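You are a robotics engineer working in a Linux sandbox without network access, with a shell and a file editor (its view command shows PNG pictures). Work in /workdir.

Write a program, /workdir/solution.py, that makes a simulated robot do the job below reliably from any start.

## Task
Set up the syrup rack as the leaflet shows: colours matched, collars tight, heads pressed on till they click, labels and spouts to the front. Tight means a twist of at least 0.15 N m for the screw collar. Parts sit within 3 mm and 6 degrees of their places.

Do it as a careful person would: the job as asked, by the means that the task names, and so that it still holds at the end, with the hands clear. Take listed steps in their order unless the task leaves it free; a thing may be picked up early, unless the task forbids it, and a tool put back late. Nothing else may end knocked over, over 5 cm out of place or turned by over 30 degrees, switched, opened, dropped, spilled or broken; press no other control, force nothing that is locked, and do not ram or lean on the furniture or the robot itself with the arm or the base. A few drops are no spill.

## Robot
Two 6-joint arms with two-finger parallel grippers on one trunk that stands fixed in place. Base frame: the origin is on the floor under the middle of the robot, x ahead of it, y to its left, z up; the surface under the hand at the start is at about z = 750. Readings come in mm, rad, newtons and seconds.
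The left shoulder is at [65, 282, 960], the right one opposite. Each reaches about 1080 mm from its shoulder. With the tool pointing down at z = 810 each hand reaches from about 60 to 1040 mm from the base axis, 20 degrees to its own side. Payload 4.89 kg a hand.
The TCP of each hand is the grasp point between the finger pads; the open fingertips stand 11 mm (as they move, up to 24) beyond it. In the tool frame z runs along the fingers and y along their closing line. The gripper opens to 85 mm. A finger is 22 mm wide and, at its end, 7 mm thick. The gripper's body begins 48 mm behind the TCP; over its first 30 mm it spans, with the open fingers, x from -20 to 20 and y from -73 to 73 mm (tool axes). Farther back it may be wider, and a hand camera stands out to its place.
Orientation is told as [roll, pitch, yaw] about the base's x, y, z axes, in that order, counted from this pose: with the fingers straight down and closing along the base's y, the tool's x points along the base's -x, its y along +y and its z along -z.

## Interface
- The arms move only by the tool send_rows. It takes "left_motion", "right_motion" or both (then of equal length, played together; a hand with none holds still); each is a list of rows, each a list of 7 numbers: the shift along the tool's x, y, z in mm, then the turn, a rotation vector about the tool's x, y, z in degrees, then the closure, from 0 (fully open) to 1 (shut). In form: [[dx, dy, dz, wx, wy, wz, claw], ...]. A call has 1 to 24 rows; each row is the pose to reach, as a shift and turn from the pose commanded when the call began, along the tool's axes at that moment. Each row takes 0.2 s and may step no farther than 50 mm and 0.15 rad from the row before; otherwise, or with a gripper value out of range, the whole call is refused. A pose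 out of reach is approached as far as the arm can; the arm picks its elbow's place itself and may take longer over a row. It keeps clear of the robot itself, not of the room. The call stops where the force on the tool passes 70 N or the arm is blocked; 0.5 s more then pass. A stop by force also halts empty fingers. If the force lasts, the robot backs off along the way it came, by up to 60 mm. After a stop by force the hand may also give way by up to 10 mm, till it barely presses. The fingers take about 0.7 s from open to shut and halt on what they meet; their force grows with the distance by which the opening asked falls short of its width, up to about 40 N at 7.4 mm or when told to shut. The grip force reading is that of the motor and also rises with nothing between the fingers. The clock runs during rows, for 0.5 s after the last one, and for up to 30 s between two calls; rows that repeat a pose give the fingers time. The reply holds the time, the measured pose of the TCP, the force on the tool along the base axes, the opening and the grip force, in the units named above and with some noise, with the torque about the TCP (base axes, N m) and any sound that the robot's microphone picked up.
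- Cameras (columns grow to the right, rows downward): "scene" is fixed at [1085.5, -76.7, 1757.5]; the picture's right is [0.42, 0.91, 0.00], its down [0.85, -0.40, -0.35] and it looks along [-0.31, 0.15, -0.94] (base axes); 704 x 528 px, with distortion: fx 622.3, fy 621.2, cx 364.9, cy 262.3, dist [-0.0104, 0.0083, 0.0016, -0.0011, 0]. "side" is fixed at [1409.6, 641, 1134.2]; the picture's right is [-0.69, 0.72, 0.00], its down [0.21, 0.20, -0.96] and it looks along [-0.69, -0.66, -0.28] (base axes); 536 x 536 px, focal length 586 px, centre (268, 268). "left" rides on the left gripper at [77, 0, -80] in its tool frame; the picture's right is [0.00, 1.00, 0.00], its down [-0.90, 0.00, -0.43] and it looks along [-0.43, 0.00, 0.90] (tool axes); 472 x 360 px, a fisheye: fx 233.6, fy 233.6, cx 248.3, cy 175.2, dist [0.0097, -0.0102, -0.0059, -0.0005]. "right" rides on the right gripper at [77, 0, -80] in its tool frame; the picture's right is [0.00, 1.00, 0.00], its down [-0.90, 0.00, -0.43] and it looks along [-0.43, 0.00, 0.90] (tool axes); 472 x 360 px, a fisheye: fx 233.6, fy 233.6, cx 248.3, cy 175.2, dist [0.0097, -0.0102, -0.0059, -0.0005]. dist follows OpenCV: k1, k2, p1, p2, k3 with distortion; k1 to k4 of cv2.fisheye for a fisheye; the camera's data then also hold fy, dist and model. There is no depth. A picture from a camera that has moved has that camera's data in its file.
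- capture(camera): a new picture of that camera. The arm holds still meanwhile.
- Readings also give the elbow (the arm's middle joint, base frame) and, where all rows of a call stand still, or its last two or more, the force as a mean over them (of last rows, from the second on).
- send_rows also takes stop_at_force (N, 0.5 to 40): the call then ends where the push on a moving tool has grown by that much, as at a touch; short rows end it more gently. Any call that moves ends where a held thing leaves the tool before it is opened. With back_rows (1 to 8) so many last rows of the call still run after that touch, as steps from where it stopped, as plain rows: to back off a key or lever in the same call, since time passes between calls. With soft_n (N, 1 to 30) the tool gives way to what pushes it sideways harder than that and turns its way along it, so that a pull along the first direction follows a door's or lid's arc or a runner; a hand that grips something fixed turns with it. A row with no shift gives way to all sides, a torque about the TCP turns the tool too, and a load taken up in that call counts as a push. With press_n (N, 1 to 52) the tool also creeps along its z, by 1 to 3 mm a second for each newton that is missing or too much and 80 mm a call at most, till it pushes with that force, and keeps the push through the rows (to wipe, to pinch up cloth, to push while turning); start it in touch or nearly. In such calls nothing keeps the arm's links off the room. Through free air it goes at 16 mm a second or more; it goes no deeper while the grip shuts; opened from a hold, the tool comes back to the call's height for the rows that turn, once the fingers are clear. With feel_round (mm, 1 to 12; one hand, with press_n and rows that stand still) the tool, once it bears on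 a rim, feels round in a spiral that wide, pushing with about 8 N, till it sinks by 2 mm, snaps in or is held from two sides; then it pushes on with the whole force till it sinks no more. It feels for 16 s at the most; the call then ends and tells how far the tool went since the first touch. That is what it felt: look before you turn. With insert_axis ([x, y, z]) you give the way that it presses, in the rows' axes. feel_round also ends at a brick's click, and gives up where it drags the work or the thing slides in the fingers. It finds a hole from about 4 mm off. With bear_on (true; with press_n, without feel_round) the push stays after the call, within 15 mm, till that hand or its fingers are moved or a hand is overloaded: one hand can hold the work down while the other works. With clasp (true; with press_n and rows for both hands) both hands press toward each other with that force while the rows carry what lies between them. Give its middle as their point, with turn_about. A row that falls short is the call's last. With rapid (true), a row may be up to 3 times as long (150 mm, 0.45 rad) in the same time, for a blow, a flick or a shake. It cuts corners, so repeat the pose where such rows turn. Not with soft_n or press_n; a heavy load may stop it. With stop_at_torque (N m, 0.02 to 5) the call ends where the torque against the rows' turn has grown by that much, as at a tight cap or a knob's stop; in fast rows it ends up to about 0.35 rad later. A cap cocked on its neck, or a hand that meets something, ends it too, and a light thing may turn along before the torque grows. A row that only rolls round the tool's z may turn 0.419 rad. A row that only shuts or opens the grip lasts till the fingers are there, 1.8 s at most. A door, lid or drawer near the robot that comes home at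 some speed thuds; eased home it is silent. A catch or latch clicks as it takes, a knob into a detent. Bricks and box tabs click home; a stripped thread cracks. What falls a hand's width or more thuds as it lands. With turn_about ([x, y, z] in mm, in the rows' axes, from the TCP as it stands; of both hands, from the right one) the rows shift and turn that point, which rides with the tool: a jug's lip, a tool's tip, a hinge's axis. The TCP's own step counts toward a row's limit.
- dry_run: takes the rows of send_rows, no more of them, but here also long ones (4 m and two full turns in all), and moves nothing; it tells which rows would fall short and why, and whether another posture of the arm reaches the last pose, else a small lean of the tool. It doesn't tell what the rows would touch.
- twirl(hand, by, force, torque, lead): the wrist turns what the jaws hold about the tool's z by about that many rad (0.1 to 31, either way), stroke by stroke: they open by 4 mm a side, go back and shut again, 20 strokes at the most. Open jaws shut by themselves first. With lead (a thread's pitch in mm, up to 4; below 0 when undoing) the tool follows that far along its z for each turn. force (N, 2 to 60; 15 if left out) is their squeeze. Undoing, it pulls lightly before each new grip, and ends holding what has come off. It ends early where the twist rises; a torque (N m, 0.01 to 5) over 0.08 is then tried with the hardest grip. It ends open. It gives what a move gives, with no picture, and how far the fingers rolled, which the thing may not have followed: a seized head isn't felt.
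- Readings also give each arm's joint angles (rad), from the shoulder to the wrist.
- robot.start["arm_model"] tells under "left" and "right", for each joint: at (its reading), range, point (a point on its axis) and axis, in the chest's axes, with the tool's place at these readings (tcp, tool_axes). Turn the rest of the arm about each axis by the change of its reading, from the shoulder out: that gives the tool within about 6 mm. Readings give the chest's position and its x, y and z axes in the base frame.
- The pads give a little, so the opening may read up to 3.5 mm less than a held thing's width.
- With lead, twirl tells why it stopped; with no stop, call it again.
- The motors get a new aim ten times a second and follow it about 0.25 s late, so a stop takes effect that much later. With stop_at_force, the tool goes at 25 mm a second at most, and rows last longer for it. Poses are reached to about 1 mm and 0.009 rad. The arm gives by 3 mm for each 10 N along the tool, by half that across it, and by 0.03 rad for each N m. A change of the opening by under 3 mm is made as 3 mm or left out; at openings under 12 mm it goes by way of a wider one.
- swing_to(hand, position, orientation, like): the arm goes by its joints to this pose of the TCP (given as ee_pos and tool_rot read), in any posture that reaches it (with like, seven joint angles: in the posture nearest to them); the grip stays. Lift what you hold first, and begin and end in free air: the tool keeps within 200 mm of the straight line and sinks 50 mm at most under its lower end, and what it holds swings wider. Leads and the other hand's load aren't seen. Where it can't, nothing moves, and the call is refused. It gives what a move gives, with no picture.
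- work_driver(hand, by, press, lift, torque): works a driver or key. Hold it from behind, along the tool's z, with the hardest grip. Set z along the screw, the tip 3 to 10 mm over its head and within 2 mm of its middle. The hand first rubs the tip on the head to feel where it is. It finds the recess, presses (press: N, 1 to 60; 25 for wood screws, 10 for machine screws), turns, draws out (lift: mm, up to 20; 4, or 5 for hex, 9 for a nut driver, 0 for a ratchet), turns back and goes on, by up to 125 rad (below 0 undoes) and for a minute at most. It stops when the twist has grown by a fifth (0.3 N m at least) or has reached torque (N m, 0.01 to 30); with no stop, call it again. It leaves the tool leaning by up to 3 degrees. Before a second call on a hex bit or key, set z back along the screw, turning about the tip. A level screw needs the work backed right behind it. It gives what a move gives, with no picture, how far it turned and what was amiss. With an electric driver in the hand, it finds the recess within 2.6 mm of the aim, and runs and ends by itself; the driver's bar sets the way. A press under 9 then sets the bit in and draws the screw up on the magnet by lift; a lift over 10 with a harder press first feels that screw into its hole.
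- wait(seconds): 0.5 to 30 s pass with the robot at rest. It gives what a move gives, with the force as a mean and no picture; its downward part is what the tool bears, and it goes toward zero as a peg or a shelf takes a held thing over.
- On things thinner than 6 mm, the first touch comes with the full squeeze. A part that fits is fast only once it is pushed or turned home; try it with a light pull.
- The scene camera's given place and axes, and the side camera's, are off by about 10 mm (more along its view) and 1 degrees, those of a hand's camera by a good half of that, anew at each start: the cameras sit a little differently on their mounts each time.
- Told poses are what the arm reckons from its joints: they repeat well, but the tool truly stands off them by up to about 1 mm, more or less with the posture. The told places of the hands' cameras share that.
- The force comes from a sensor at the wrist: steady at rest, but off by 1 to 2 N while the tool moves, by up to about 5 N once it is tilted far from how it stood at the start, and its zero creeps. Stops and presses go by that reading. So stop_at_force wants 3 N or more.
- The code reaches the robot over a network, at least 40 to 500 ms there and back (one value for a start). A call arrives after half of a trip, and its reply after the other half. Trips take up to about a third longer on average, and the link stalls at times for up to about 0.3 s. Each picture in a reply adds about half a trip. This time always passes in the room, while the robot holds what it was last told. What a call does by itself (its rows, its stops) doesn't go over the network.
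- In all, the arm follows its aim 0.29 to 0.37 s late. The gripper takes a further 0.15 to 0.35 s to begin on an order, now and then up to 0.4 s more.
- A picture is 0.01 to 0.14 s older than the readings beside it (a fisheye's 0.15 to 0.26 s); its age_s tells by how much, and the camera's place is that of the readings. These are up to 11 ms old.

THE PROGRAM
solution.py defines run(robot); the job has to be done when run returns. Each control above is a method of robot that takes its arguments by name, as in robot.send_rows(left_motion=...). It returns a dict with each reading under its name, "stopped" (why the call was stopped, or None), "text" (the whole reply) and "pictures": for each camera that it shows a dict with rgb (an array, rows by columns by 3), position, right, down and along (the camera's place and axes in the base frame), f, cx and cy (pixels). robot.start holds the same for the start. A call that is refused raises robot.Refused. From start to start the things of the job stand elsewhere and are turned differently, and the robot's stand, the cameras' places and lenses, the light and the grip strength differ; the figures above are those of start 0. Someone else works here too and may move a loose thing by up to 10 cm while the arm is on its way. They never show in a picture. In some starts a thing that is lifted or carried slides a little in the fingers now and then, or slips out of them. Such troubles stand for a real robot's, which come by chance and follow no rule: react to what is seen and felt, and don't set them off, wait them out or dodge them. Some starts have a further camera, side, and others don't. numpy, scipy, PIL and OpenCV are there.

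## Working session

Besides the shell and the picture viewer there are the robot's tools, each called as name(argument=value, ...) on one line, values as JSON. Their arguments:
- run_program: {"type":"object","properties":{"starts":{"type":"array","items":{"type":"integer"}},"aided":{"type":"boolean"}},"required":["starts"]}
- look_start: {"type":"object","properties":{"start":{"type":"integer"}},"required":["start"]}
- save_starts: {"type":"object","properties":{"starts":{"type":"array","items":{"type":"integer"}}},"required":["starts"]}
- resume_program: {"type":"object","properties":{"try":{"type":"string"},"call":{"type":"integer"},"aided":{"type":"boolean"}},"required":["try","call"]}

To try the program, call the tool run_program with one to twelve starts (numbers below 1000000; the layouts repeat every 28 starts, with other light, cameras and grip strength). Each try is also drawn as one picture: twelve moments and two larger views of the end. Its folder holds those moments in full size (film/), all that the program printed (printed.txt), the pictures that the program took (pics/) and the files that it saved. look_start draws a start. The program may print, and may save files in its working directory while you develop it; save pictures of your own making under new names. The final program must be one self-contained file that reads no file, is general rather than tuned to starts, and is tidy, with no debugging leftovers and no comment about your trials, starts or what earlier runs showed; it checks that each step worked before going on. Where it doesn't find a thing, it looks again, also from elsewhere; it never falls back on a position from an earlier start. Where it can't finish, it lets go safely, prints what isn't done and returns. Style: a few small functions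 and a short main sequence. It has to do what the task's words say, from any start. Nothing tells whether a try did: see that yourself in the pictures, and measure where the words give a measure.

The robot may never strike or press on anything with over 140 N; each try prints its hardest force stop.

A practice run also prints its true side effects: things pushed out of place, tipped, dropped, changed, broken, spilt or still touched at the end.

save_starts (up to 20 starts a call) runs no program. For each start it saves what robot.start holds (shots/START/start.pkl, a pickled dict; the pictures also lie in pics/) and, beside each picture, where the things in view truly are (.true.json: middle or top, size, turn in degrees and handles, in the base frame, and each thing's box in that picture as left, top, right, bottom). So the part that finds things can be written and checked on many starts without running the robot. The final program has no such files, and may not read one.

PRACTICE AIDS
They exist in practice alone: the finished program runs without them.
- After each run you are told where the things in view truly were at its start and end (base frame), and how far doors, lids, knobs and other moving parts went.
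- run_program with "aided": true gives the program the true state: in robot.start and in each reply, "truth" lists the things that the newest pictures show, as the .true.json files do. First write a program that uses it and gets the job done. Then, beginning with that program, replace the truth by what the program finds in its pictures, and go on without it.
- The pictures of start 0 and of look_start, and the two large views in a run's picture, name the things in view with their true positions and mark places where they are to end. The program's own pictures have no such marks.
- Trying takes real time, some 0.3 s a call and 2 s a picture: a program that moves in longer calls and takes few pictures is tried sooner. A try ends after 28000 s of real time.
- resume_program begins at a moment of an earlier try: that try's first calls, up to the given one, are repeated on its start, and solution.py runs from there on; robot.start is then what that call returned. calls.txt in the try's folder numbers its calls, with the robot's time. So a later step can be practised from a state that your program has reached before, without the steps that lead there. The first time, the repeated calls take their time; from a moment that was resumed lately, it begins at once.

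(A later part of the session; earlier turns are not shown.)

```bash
    planned = thing.pose
    confirm(hand, hand.look(), thing)
    if length(planned[:3, 3] - thing.place) > 6:
        raise Trouble(f"the {thing} has shifted")
    hand.glide(thing.pose @ grip @ shift(z=-STANDOFF + 15))
    touched = hand.feel(thing.pose @ grip, 6)
    if not touched:
        hand.settle_at(thing.pose @ grip)
        hand.spread(0)
    if touched or abs(hand.width - width) > 3.5:
        thing.rating = 0
        leave(hand, thing)
        raise Trouble(f"the fingers did not get the {thing}")
    hand.load, hand.hold = thing, inv(hand.pose) @ thing.pose
    hand.glide(shift(z=lift) @ hand.pose, 15)


def leave(hand, thing):
    hand.let_go(HANDLING[thing.kind][1])
    hand.glide(hand.pose @ shift(z=-STANDOFF), 15)


def lower(hand, goal, start, force, beyond=4):
    """Brings the load straight down from that height over its goal till it touches; tells how high it is then."""
    hand.settle_at(shift(z=start) @ goal @ inv(hand.hold))
    hand.feel(shift(z=-start - beyond) @ hand.pose, force, 3)
    return hand.load.place[2] - goal[2, 3]
E
cat > src/90_job.py <<'E'

# ---------------------------------------------------------------- the steps of the leaflet

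IN_POCKET = 59  # heights of a part's middle over that of the rack (flask) or of the flask (the others)
SEATS = {"pump": 79, "collar": 65, "head": 112}
TWIST = 0.28


def pocket(scene, colour):
    return scene.rack.pose @ shift(POCKETS[colour], 0, IN_POCKET)


def free_spots(scene, thing):
    """Poses in which the thing could stand on bare table, well away from all else, with a cost for the way there."""
    spots = GROUND[::5, ::5].reshape(-1, 3)
    gaps = np.min([other.gap(spots + height * Z) for other in scene.besides(thing) for height in (10, 120)], 0)
    costs = (np.maximum(130 - gaps, 0) / 15 + length(spots - scene.rack.place) / 200
             + np.maximum(length((spots - ARM_BASE)[:, :2]) - 740, 0) / 20)
    costs[(scene.room_at(spots) < 48) | (gaps < 55)] = np.inf
    best = [k for k in np.argsort(costs)[:40:5] if np.isfinite(costs[k])]
    rests = resting(thing.shape, turns(circle(30)))
    return [shift(*spots[k]) @ rest for k in best for rest in rests], np.repeat(costs[best], len(rests))


def stand_aside(cell, flask):
    """Stands the flask upright on a free spot."""
    chosen = plan(cell, flask, *free_spots(cell.scene, flask))
    if chosen is None:
        raise Trouble(f"no grip on the {flask} is free")
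    hand, grip, goal = chosen
    take(cell.use(hand), flask, grip)
    hand.travel(shift(z=45) @ goal @ inv(hand.hold))
    lower(hand, goal, 15, 4, 12)
    leave(hand, flask)
    flask.pose = goal
    cell.look_for(flask)


def reach_shortfall(cell, racks):
    """For each pose of the rack: by how much (mm) its farthest pocket lies beyond the easy reach of a hand."""
    pockets = apply(racks, grid(list(POCKETS.values()), [0], [0]))
    right, left = (length((pockets - ARM_BASE * mirror)[..., :2]).max(-1) for mirror in SIDES.values())
    return np.maximum(np.maximum(right - 875, left - 850), 0)


def rack_places(cell):
    """Poses for the rack, best first: within reach of both hands, on bare table and near to where it stands."""
    scene, rack = cell.scene, cell.scene.rack
    ways = grid(np.arange(-160, 161, 8), np.arange(-160, 161, 8), np.arange(-90, 91, 6))
    poses = np.array([shift(x, y) @ rack.pose @ turn(Z, angle) for x, y, angle in ways])
    costs = reach_shortfall(cell, poses) / 4 + length(ways[:, :2]) / 100 + np.abs(ways[:, 2]) / 90
    outline = grid(np.linspace(-115, 115, 13), [-43, 0, 43], [0])
    room = scene.room_at(apply(poses, outline)).min(1)
    costs += np.maximum(20 - room, 0) / 10
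    found = []
    for k in np.argsort(np.where(room >= 10, costs, np.inf))[:min(600, (room >= 10).sum())]:
        way = apply(np.array(between(rack.pose, poses[k], 30)), outline) + 12 * Z
        if min(other.gap(way[len(way) // 3:]).min() for other in scene.besides(rack)) > 8 and len(found) < 20:
            found.append(k)
    return poses[found], costs[found]


def set_up_rack(cell):
    scene, rack = cell.scene, cell.scene.rack
    cell.know(rack)
    if reach_shortfall(cell, rack.pose) < 10:
        return True
    chosen = plan(cell, rack, *rack_places(cell))
    if chosen is None or reach_shortfall(cell, chosen[2]) > reach_shortfall(cell, rack.pose) - 10:
        return True
    hand, grip, goal = chosen
    take(cell.use(hand), rack, grip)
    hand.glide(shift(z=20) @ goal @ inv(hand.hold), 15)
    lower(hand, goal, 8, 16)
    leave(hand, rack)
    rack.pose = goal
    confirm(hand, hand.look(), rack)


def right_flask(cell, colour):
    flask = cell.scene.flasks[colour]
    cell.know(flask)
    if upright(flask):
        return True
    stand_aside(cell, flask)


def seat_flask(cell, colour):
    scene, flask = cell.scene, cell.scene.flasks[colour]
    cell.know(scene.rack)
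    cell.know(flask)
    chosen = upright(flask) and plan(cell, flask, [pocket(scene, colour)], [0])
    if not chosen:
        return stand_aside(cell, flask)
    hand, grip, goal = chosen
    take(cell.use(hand), flask, grip)
    hand.travel(shift(z=110) @ goal @ inv(hand.hold))
    view = hand.look()
    check_hold(hand, view)
    confirm(hand, view, scene.rack, [part for c in COLOURS for part in scene.stack(c)])
    height = lower(hand, pocket(scene, colour), 36, 10)
    if height > 15:
        raise Trouble(f"the {flask} did not go into its pocket")
    leave(hand, flask)
    flask.pose = pocket(scene, colour)
    confirm(hand, hand.look(), flask)
    flask.home = True
    return True


def seat(scene, part, colour):
    """The part's pose on the flask of that colour, turned like the rack."""
    return shift(*scene.flasks[colour].place) @ turn(Z, heading_of(scene.rack.pose)) @ shift(z=SEATS[part.kind])


def bring(cell, part, colour, rise, spins):
    """Takes the part and holds it over its flask; gives the hand and the part's goal as measured from there."""
    scene = cell.scene
    cell.know(part)
    chosen = plan(cell, part, [seat(scene, part, colour) @ spin for spin in spins], np.zeros(len(spins)))
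    if chosen is None:
        raise Trouble(f"no hand can bring the {part} to its flask")
    hand, grip, goal = chosen
    spin = inv(seat(scene, part, colour)) @ goal
    take(cell.use(hand), part, grip)
    hand.travel(shift(z=rise) @ goal @ inv(hand.hold))
    view = hand.look()
    check_hold(hand, view)
    flask, *riders = scene.stack(colour)
    confirm(hand, view, flask, riders)
    return hand, seat(scene, part, colour) @ spin


def insert_pump(cell, colour):
    pump = cell.scene.pumps[colour]
    hand, goal = bring(cell, pump, colour, 135, turns(circle(30)))
    if lower(hand, goal, 124, 6) > 3:
        raise Trouble(f"the {pump} did not go into its flask")
    leave(hand, pump)
    pump.pose, pump.home = goal, True
    return True


def screw_collar(cell, colour):
    collar = cell.scene.collars[colour]
    hand, goal = bring(cell, collar, colour, 75, turns(circle(30)))
    height = lower(hand, goal, 56, 6)
    hand.let_go(HANDLING["collar"][1])
    collar.pose = goal
    poses = shift(z=5.5 + 17) @ goal @ np.array(turns(circle(15))) @ DOWN
    hand.settle_at(poses[np.argmin(np.abs(backward(hand.side, poses)[:, 5] - backward(hand.side, hand.pose)[5]))])
    hand.reply = hand.robot.twirl(hand=hand.side, by=20, force=20, torque=TWIST, lead=3)
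    leave(hand, collar)
    collar.home = True
    return True


def press_head(cell, colour):
    head = cell.scene.heads[colour]
    hand, goal = bring(cell, head, colour, 60, [np.eye(4)])
    height = lower(hand, goal, 18, 6)
    hand.feel(shift(z=-30) @ hand.pose, 40, 2)
    leave(hand, head)
    head.pose, head.home = goal, True
    return True


def persist(step, *arguments):
    for _ in range(4):
        try:
            if step(*arguments):
                return
        except Trouble as trouble:
            print(trouble)
            if any(hand.load for hand in arguments[0].hands):
                raise
    raise Trouble("gave up")


def run(robot):
    cell = Cell(robot)
    try:
        cell.get_to_know()
        for colour in COLOURS:
            persist(right_flask, cell, colour)
        persist(set_up_rack, cell)
        for step in (seat_flask, insert_pump, screw_collar, press_head):
            for colour in COLOURS:
                persist(step, cell, colour)
        cell.use(None)
    except Trouble as trouble:
        print("Not done:", trouble)
E
cat > dev/trace_tail.py <<'E'


# ================= development only: record and trace
import pickle as _pk, time as _time, traceback as _tb, functools as _ft, os as _os
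_LOG, _TR, _ST = [], [], {'depth': 0, 'truth': []}
np.set_printoptions(precision=2, suppress=True, linewidth=200)
def _say(*a): _TR.append('%3d ' % len(_LOG) + ' ' * _ST['depth'] + ' '.join(str(x) for x in a))
def _p(P): return 'None' if P is None else '(%.1f %.1f %.1f h%.1f t%.1f)' % (*P[:3, 3], heading_of(P), tilt_of(P))
_NAMES = {'cream': 'vanilla', 'orange': 'caramel', 'green': 'mint'}
def _true(th):
    n = {'flask': _NAMES.get(th.colour, '') + ' flask', 'pump': th.colour + ' pump', 'head': th.colour + ' pump head', 'collar': 'screw collar', 'rack': 'syrup rack'}.get(th.kind)
    c = [t for t in _ST['truth'] if t['name'] == n]
    if not c or th.pose is None: return ''
    mine = apply(th.pose, np.array([{'pump': (0, 0, -48), 'head': (0, -14, 0)}.get(th.kind, (0, 0, 0))], float))[0]
    t = min(c, key=lambda t: length(mine - t['centre']))
    return 'err%s true h%s t%s' % ((mine - t['centre']).round(1), t.get('yaw'), t.get('tilt'))
def _s(x):
    if isinstance(x, Thing): return str(x)
    if isinstance(x, Hand): return x.side
    if isinstance(x, np.ndarray) and x.shape == (4, 4): return _p(x)
    if isinstance(x, (float, np.floating)): return '%.2f' % x
    if isinstance(x, (str, int, bool, np.bool_)): return str(x)
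    if isinstance(x, tuple): return ' '.join(_s(y) for y in x)
    return ''
def _wrap(f, quiet=False):
    @_ft.wraps(f)
    def g(*a, **k):
        if not quiet: _say(f.__name__, _s(a)); _ST['depth'] += 1
        t0 = _time.process_time(); r = None
        try:
            r = f(*a, **k); return r
        finally:
            if not quiet: _ST['depth'] -= 1
            ths = [x for x in a if isinstance(x, Thing)] or [x.load for x in a if isinstance(x, Hand) and x.load]
            h = [x for x in a if isinstance(x, Hand)]
            if quiet or _s(r): _say(f.__name__, _s(a) if quiet else '', '->', _s(r), *([_p(ths[0].pose), 'r%.2f' % ths[0].rating, '' if ths[0].faces_known else 'FACES?', _true(ths[0])] if ths and quiet else []),
                               *(['hold', six_of(h[0].hold @ DOWN) * [1, 1, 1, 57.3, 57.3, 57.3]] if 'hold' in f.__name__ and h and h[0].hold is not None else []))
    return g
for _n in _LOUD.split():
    if _n in globals(): globals()[_n] = _wrap(globals()[_n])
for _n in _QUIET.split():
    if '.' in _n:
        _c, _m = _n.split('.')
        if hasattr(globals()[_c], _m): setattr(globals()[_c], _m, _wrap(getattr(globals()[_c], _m), True))
    elif _n in globals(): globals()[_n] = _wrap(globals()[_n], True)
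_print = print
def print(*a): _say('PRINT', *a); _print(len(_LOG), *a)
class _Rec:
    def __init__(s, r):
        s._r, s.Refused = r, r.Refused; s.start = {k: v for k, v in r.start.items() if k != 'truth'}
        _ST['start'] = {k: v for k, v in s.start.items() if k != 'pictures'}
    def __getattr__(s, n):
        def f(**k):
            r = getattr(s._r, n)(**k); e = {a: b for a, b in r.items() if a != 'pictures'}
            if r.get('pictures'): e['pictures'] = {c: {**p, 'rgb': cv2.imencode('.png', p['rgb'])[1]} for c, p in r['pictures'].items()}
            _LOG.append((n, k, e))
            if n == 'capture': _ST['truth'] = r.get('truth') or []
            extra = {a: b for a, b in r.items() if b is not None and not a.startswith(('left_', 'right_', 'chest', 'truth', 'pictures', 'text', 'time_s', 'left joints', 'right joints'))}
            opt = {a: b for a, b in k.items() if 'motion' not in a and a != 'camera'}
            if n != 'capture' and (extra or (opt and list(opt) != ['stop_at_force'])):
                sd = k.get('hand') or ('left' if 'left_motion' in k else 'right')
                _say('*', n, opt, r[sd + '_ee_pos'], 'F', r[sd + '_wrist_force'], 'T', r[sd + '_wrist_torque'], 'w', r[sd + '_gripper_width'], str(extra).replace("the force on the tool changed by as much as was asked; the commanded pose now lies on the row's", 'FORCE')[:260])
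            return {a: b for a, b in r.items() if a != 'truth'}
        return f
_run = run
def run(robot):
    t0 = _time.time()
    try: _run(_Rec(robot))
    except Exception: _say(_tb.format_exc()); _print(_tb.format_exc()[-600:])
    finally:
        _say('real %.0f s, cpu %.0f s' % (_time.time() - t0, _time.process_time()))
        open('trace.txt', 'w').write('\n'.join(_TR) + '\n')
        if not hasattr(robot, 'replaying'): _pk.dump((_ST['start'], _LOG), open('rec.pkl', 'wb'))
E
cat > dev/build.py <<'E'
import glob,sys
src=''.join(open(f).read() for f in sorted(glob.glob('/workdir/src/*.py')))
if 'final' not in sys.argv:
    src+='\n_LOUD="%s"\n_QUIET="%s"\n'%tuple(open('/workdir/dev/traced.txt').read().strip().split('\n'))+open('/workdir/dev/trace_tail.py').read()
open('/workdir/solution.py','w').write(src); compile(src,'solution.py','exec'); print(src.count('\n'),'lines')
E
cat > dev/traced.txt <<'E'
right_flask stand_aside set_up_rack seat_flask insert_pump screw_collar press_head
Scene.find Scene.find_front confirm check_hold lower plan take
E
cat > dev/replay.py <<'E'
# replay.py RUN : runs the built solution.py against a recorded try; writes /tmp/replay/trace.txt
import sys,pickle,cv2,os,glob
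class End(BaseException): pass
def recorded(name): return pickle.load(open(glob.glob(f'/workdir/runs/{name}/rec.pkl')[0],'rb'))
class Replay:
    replaying=True; Refused=KeyError
    def __init__(s,name,upto=1e9): s.start,s.log=recorded(name); s.k=0; s.upto=upto
    def __getattr__(s,n):
        def f(**k):
            if s.k>=min(len(s.log),s.upto) or s.log[s.k][0]!=n: raise End(s.k)
            r=dict(s.log[s.k][2]); s.k+=1
            if 'pictures' in r: r['pictures']={c:{**p,'rgb':cv2.imdecode(p['rgb'],1)} for c,p in r['pictures'].items()}
            return r
        return f
def replay(name,upto=1e9):
    G={}; exec(compile(open('/workdir/solution.py').read(),'/workdir/solution.py','exec'),G); os.makedirs('/tmp/replay',exist_ok=True); os.chdir('/tmp/replay')
    C=G['Cell']; i=C.__init__
    def init(s,r): i(s,r); G['cell']=s
    C.__init__=init
    try: G['run'](Replay(name,upto))
    except End as e: print('log ends at',e)
    os.chdir('/workdir'); return G
if __name__=='__main__': replay(sys.argv[1])
E
python3 dev/build.py
cat > dev/t12.py <<'E'
exec(open('/workdir/dev/env.py').read())
for s in ([int(a) for a in sys.argv[2:]] or list(surveys()))[int(sys.argv[1])::2]:
    V,T=views_of(s); TH=true_things(T); SV=[v for v in V if v.tag in('scene','survey')]; S=Scene(); out=[]; t0=time.time()
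    for th in S.things:
        S.find(th,SV+(V[-2:] if th.kind in('head','collar') else []))
        if th.pose is None: out.append('[%s NONE %.2f]'%(th,th.rating)); continue
        tr=min([o for o in TH if (o.kind,o.colour)==(th.kind,th.colour)],key=lambda o:length(o.place-th.place))
        e=length(tr.place-th.place)
        a=heading_of(inv(tr.pose)@th.pose) if th.kind not in('pump','collar') else 0
        if th.kind=='flask':
            if tr.t['tilt']: a=0
            a=np.hypot(a,tilt_of(th.pose)-tr.t['tilt'])
        if e>4 or abs(a)>5 or not th.faces_known and upright(th) or th.rating<.45: out.append('[%s %.0f %.0f r%.2f%s]'%(th,e,a,th.rating,'' if th.faces_known else '?'))
    S.map_room(SV)
    print(s,*out,'%.0fs'%(time.time()-t0),flush=True); pickle.dump(([t.pose for t in S.things],S.room),open(f'cache/found{s}.pkl','wb'))
E
dev/par.sh dev/t12.py
```

```text
1275 lines
0 36s
2 [cream flask 2 1 r0.75?] 36s
4 [green flask 0 0 r0.62?] [cream head 108 87 r0.42] 37s
6 [green flask 1 0 r0.73?] [orange flask 1 2 r0.65?] 36s
8 [orange pump 1 0 r0.43] 33s
10 32s
12 33s
14 37s
16 [cream flask 1 0 r0.78?] 40s
20 [green flask 2 90 r0.57] [cream flask 2 0 r0.77?] 36s
22 [orange pump 2 0 r0.42] 37s
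25 [rack 1 0 r0.85?] [orange pump 1 0 r0.45] [cream head 2 -1 r0.39] 39s
27 38s
1 [rack 1 0 r0.88?] [orange flask 4 5 r0.61?] 35s
3 39s
5 37s
7 33s
9 33s
11 [rack 1 180 r0.80?] 34s
13 35s
15 38s
19 39s
21 36s
23 35s
26 [cream flask 1 179 r0.71] [green pump 2 0 r0.40] [orange pump 2 0 r0.44] [cream head 3 -2 r0.38] 39s
```

```bash
cd /workdir && ls && ls src dev && wc -l src/*.py && cat src/10_geometry.py src/20_camera.py src/30_shapes.py
```

```text
cache
dev
pics
runs
shots
solution.py
src
start0
view
dev:
base.py
build.py
data.py
env.py
kin.py
mont.py
par.sh
replay.py
survey_tail.py
t10.py
t11.py
t11b.py
t12.py
t13.py
t14.py
t2.py
t3.py
t4.py
t5.py
t6.py
t7.py
t8.py
t9.py
t_cal.py
trace_tail.py
traced.txt
truth.py

src:
10_geometry.py
20_camera.py
30_shapes.py
35_body.py
40_calibration.py
45_finding.py
50_scene.py
60_hand.py
70_looking.py
80_handling.py
90_job.py
   68 src/10_geometry.py
   87 src/20_camera.py
  129 src/30_shapes.py
   85 src/35_body.py
   71 src/40_calibration.py
  162 src/45_finding.py
   83 src/50_scene.py
  120 src/60_hand.py
  118 src/70_looking.py
   84 src/80_handling.py
  192 src/90_job.py
 1199 total
import itertools

import cv2
import numpy as np
from scipy.optimize import least_squares
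from scipy.spatial.transform import Rotation

# ---------------------------------------------------------------- poses (4 x 4, mm)

X, Y, Z = np.eye(3)
inv = np.linalg.inv


def shift(x=0.0, y=0.0, z=0.0):
    pose = np.eye(4)
    pose[:3, 3] = x, y, z
    return pose


def turn(axis, degrees):
    return nudge(np.r_[0, 0, 0, np.radians(degrees) * axis])


def nudge(six):
    """The pose made of a shift and a rotation vector."""
    pose = shift(*six[:3])
    pose[:3, :3] = cv2.Rodrigues(np.array(six[3:], float))[0]
    return pose


def six_of(pose):
    return np.r_[pose[:3, 3], Rotation.from_matrix(pose[:3, :3]).as_rotvec()]


def apply(pose, points):
    return points @ np.swapaxes(pose[..., :3, :3], -1, -2) + pose[..., None, :3, 3]


def length(vectors):
    return np.linalg.norm(vectors, axis=-1)


def unit(vectors):
    return vectors / np.maximum(length(vectors), 1e-9)[..., None]


def dot(a, b):
    return (a * b).sum(-1)


def tilt_of(pose):
    return np.degrees(np.arccos(np.clip(pose[2, 2], -1, 1)))


def heading_of(pose):
    return np.degrees(np.arctan2(pose[1, 0], pose[0, 0]))


def grid(*axes):
    return np.stack(np.meshgrid(*axes, indexing="ij"), -1).reshape(-1, len(axes)).astype(float)


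def circle(step):
    return range(0, 360, step)


DOWN = turn(Y, 180)
TABLE = 750.0

# ---------------------------------------------------------------- pictures

# Ranges of log red/green, log green/blue and log brightness, each less that of the table's wood in the shade.
TINTS = {
    "wood": [((-0.08, 0.10), (-0.12, 0.2), (-0.8, 1.2))],
    "cream": [((-0.19, 0.0), (-0.43, -0.27), (-0.25, 2))],
    "orange": [((0.16, 0.5), (-0.25, 0.6), (-1.0, 1.2))],
    "green": [((-1.3, -0.38), (-0.45, 0.05), (-1.0, 1.2))],
    "dark": [((-0.34, -0.04), (-0.72, -0.33), (-4, -0.4)), ((-0.17, -0.02), (-0.48, -0.3), (-4, 0.4))],
    "pale": [((-0.3, 0.0), (-0.64, -0.3), (-0.25, 2))],
}
BRIGHTER = {"cream": 1}


class View:
    """One picture of a hand's fisheye camera; the balls are the robot, which hides a part of it."""

    def __init__(self, picture, balls, error):
        self.rgb = np.ascontiguousarray(picture["rgb"])
        self.told = shift(*picture["position"])
        self.told[:3, :3] = np.array([picture["right"], picture["down"], picture["along"]]).T
        self.focal = np.array([picture["f"], picture.get("fy", picture["f"])])
        self.middle = np.array([picture["cx"], picture["cy"]])
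        self.bend = np.float32([*picture["dist"][3::-1], 1])
        self.correct(error)
        self.open = self.open_part(*balls)
        self.smooth = cv2.GaussianBlur(self.rgb.astype(np.float32), (0, 0), 0.7)
        red, green, blue = np.moveaxis(np.log(self.smooth + 6), -1, 0)
        hues = np.stack([red - green, green - blue, green], -1)
        self.hues, self.tints = hues - self.wood_hue(hues), {}

    def correct(self, error):
        self.pose = self.told @ nudge(error)
        self.eye = self.pose[:3, 3]

    def project(self, points):
        x, y, z = np.moveaxis(((points - self.eye) @ self.pose[:3, :3]).astype(np.float32), -1, 0)
        off = np.maximum(np.hypot(x, y), 1e-6)
        angle = np.minimum(np.arctan2(off, z), 1.4)
        gain = angle * np.polyval(self.bend, angle * angle) / off
        return np.stack([x * gain, y * gain], -1) * self.focal + self.middle

    def sample(self, image, pixels):
        flat = np.asarray(pixels, np.float32).reshape(-1, 2)
        padded = np.pad(flat, ((0, 512 - len(flat) % 512), (0, 0))).reshape(-1, 512, 2)
        values = cv2.remap(image, padded, None, cv2.INTER_LINEAR, borderMode=cv2.BORDER_REPLICATE)
        return values.reshape(-1, *image.shape[2:])[:len(flat)].reshape(*pixels.shape[:-1], *image.shape[2:])

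    def open_part(self, middles, radii):
        rows, columns = self.rgb.shape[:2]
        mask = np.zeros((rows, columns), np.uint8)
        cv2.circle(mask, self.middle.astype(int), int(self.focal[0]), 1, -1)
        ranges = length(middles - self.eye)
        for pixel, radius, away in zip(self.project(middles), radii, ranges):
            if away > 1.5 * radius and np.abs(pixel).max() < 2000:
                cv2.circle(mask, pixel.astype(int), int(3 + 1.1 * self.focal[0] * np.arcsin(radius / away)), 0, -1)
        return cv2.rectangle(mask, (0, 0), (columns - 1, rows - 1), 0, 6)

    def shows(self, pixels):
        return self.sample(self.open, pixels) > 0

    def pixel_size(self, points):
        return length(points - self.eye) / self.focal[0]

    def wood_hue(self, hues):
        """The colour of the table's wood in the shade, which is the yardstick for all others."""
        pixels = self.project(grid(np.arange(450, 950, 6), np.arange(-600, 600, 6), [TABLE]))
        found = self.sample(hues, pixels[self.shows(pixels)])
        found = found[(np.abs(found[:, 0] - 0.06) < 0.13) & (np.abs(found[:, 1] - 0.44) < 0.16) & (found[:, 2] > 3.6)]
        if len(found) < 30:
            return np.float32([0.06, 0.4, 4.8])
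        return np.median(found[found[:, 2] < np.percentile(found[:, 2], 15) + 0.35], 0)

    def tint(self, name):
        """For each pixel, from 0 to 1, how well it goes with that colour."""
        if name not in self.tints:
            low, high = np.moveaxis(np.float32(TINTS[name]), -1, 0)[:, :, None, None]
            beyond = np.maximum(np.maximum(low - self.hues, self.hues - high), 0) / np.float32([0.05, 0.05, 0.2])
            self.tints[name] = np.exp(-dot(beyond, beyond).min(0) / 2)
        return self.tints[name]

    def change(self, these, those, colour=None):
        """The squared difference of colours, in just visible steps; from a thing of that colour outward, if given."""
        change = (self.sample(self.hues, these) - self.sample(self.hues, those)) / np.float32([0.04, 0.05, 0.05])
        wrong_way = change[..., 2] * BRIGHTER.get(colour, 0) < 0
        return dot(change, change) * np.where(wrong_way, 0.02 if colour else 1, 1) + wrong_way * dot(change[..., :2], change[..., :2]) * 0.1

# ---------------------------------------------------------------- the things and their shapes

COLOURS = ("cream", "orange", "green")
POCKETS = dict(zip(COLOURS, (-70.0, 0.0, 70.0)))


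class Part:
    """A prism with rounded corners (a cylinder by default); without height it is a mark on a face."""

    def __init__(self, width, depth, low, high, radius=None, at=np.eye(4), pale=False):
        self.half = np.array([width, depth, high - low]) / 2
        self.radius = width / 2 if radius is None else radius
        self.at, self.pale, self.solid = at @ shift(z=(low + high) / 2), pale, high > low

    def outline(self, step):
        """Corners of the polygon that stands for the cross-section."""
        angles = np.radians(grid(np.arange(4) * 90, np.linspace(0, 90, 7 if self.radius > 6 else 3)))
        quarter, angle = angles[:, 0] + np.pi / 4, angles.sum(1)
        corners = (np.sign(np.c_[np.cos(quarter), np.sin(quarter)]) * (self.half[:2] - self.radius)
                   + self.radius * np.c_[np.cos(angle), np.sin(angle)])
        return np.concatenate([np.linspace(a, b, int(np.ceil(length(b - a) / step - 1e-6)), endpoint=False)
                               for a, b in zip(corners, np.roll(corners, -1, 0))])

    def edges(self, step):
        """Short pieces of edge: rows of middle, run and the normals of the two faces that meet there."""
        corners = np.pad(self.outline(step), ((0, 0), (0, 1)))
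        runs = np.roll(corners, -1, 0) - corners
        sides, ups, top = unit(np.cross(runs, Z)), np.tile(Z, (len(runs), 1)), self.half[2]
        pieces = [(corners + runs / 2 + top * Z, runs, sides, ups)]
        if self.solid:
            count = int(np.ceil(2 * top / step))
            pieces.append((corners + runs / 2 - top * Z, runs, sides, -ups))
            pieces += [(corners + top * ((2 * k + 1) / count - 1) * Z, ups * 2 * top / count, sides, np.roll(sides, 1, 0))
                       for k in range(count)]
        rows = np.concatenate([np.stack(piece, 1) for piece in pieces])
        rows = rows[dot(rows[:, 2], rows[:, 3]) < 0.9999] @ self.at[:3, :3].T
        rows[:, 0] += self.at[:3, 3]
        return rows

    def balls(self):
        """Balls (x, y, z, radius) that roughly fill the part."""
        radius = max(self.half.min(), 4)
        spans = np.maximum(self.half - radius, 0)
        middles = grid(*[np.linspace(-span, span, 1 + int(np.ceil(span / radius))) for span in spans])
        return np.c_[apply(self.at, middles), np.full(len(middles), radius)]

    def gap(self, points):
        """Signed distance from points in the part's own frame."""
        over = np.abs(points) - self.half
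        flat = over[..., :2] + self.radius
        side = length(np.maximum(flat, 0)) + np.minimum(flat.max(-1), 0) - self.radius
        return np.hypot(np.maximum(side, 0), np.maximum(over[..., 2], 0)) + np.minimum(np.maximum(side, over[..., 2]), 0)


class Shape:
    """Parts, with heights on the axis at which the thing shows its colour, and a radius (mm) that lies outside it there."""

    def __init__(self, step, cores, girth, *parts):
        self.cores, self.girth = np.outer(cores, Z), girth
        self.solids = [part for part in parts if part.solid]
        edges = [part.edges(step) for part in parts]
        self.edges = np.concatenate(edges)
        counts = [len(rows) for rows in edges]
        self.marks = np.repeat([not part.solid for part in parts], counts)
        self.pale = np.repeat([part.pale for part in parts], counts)
        self.size = length(self.edges[:, 0]).max()
        self.balls = np.concatenate([part.balls() for part in self.solids])

    def outline(self, poses, eye, every=1):
        """The pieces of edge that the eye has in outline: which pose, which piece, place, outward way, length."""
        middles, _, sides, ups = np.moveaxis(self.edges, 1, 0)
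        eyes = ((eye - poses[:, :3, 3])[:, None] @ poses[:, :3, :3])[:, 0]
        first, second = eyes @ sides.T - dot(middles, sides), eyes @ ups.T - dot(middles, ups)
        shown = np.where(self.marks, second > 0.35 * length(eyes)[:, None], first * second < 0)
        which, piece = (indices[::every] for indices in np.nonzero(shown))
        across = np.cross(self.edges[piece, 1], unit(eyes[which] - middles[piece]))
        outward = unit(across) * np.sign(dot(across, np.where(self.marks[:, None], -sides, sides + ups)[piece]))[:, None]
        turned = np.stack([middles[piece], outward], 1) @ np.swapaxes(poses[which, :3, :3], 1, 2)
        return which, piece, turned[:, 0] + poses[which, :3, 3], turned[:, 1], length(across)


SHAPES = {
    "rack": Shape(12, [10], 70, Part(229, 85, -17.5, 18, 5),
                  *[Part(51.5, 51.5, 18, 18, 1, shift(x)) for x in POCKETS.values()]),
    "flask": Shape(9, [-42, 42], 42, Part(49.5, 49.5, -68, 41.5, 6), Part(25.5, 25.5, 41.5, 69), Part(18.3, 18.3, 69, 69)),
    "pump": Shape(5, [0], 16, Part(7, 7, 9.5, 32), Part(15.5, 15.5, -8, 9.5), Part(26, 26, -10, -8, pale=True),
                  Part(15, 15, -45, -10, pale=True), Part(5, 5, -128, -45, pale=True)),
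    "collar": Shape(5, [0], 25, Part(34.3, 34.3, -10, 9.5), Part(16.4, 16.4, 9.5, 9.5)),
    "head": Shape(4, [7], 18, Part(24.5, 24.5, 4, 12), Part(18, 18, -12.5, 4), Part(6.5, 29, 6, 12, 1, shift(y=-25))),
    "board": Shape(16, [0], 170, Part(250, 230, -6, 0, 12), Part(41, 210, 119, 122, 3, shift(-85)),
                   *[Part(30, 5, 0, 119, 1, shift(-85, y)) for y in (-101, 101)]),
    "leaflet": Shape(30, [0], 260, Part(300, 420, -3, 0, 1, turn(Y, 60))),
}


class Thing:
    def __init__(self, kind, colour, pose=None):
        self.kind, self.colour, self.shape, self.pose = kind, colour, SHAPES[kind], pose
        self.rating, self.faces_known, self.home = 0.0, kind not in ("flask", "rack"), False

    def __str__(self):
        return self.kind if self.colour in ("pale", "dark") else f"{self.colour} {self.kind}"

    @property
    def place(self):
        return self.pose[:3, 3]

    def at(self, pose):
        return Thing(self.kind, self.colour, pose)

    def gap(self, points):
        """The distance from each point to the thing; exact only near by."""
        gaps = length(points - self.place) - self.shape.size
        near = gaps < 90
        if near.any():
            gaps[near] = np.min([part.gap(apply(inv(self.pose @ part.at), points[near])) for part in self.shape.solids], 0)
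        return gaps

    def hides(self, points, eye):
        """Which points lie behind this thing, seen from the eye."""
        hidden = np.zeros(len(points), bool)
        for part in self.shape.solids:
            into = inv(self.pose @ part.at)
            starts, half = apply(into, points), part.half - [0.3 * part.radius + 0.2] * np.array([1, 1, 0]) - 0.2
            ways = apply(into, eye[None]) - starts + 1e-9
            a, b = (-half - starts) / ways, (half - starts) / ways
            hidden |= np.maximum(np.minimum(a, b).max(1), 0) < np.minimum(np.maximum(a, b).min(1), 1)
        return hidden
```

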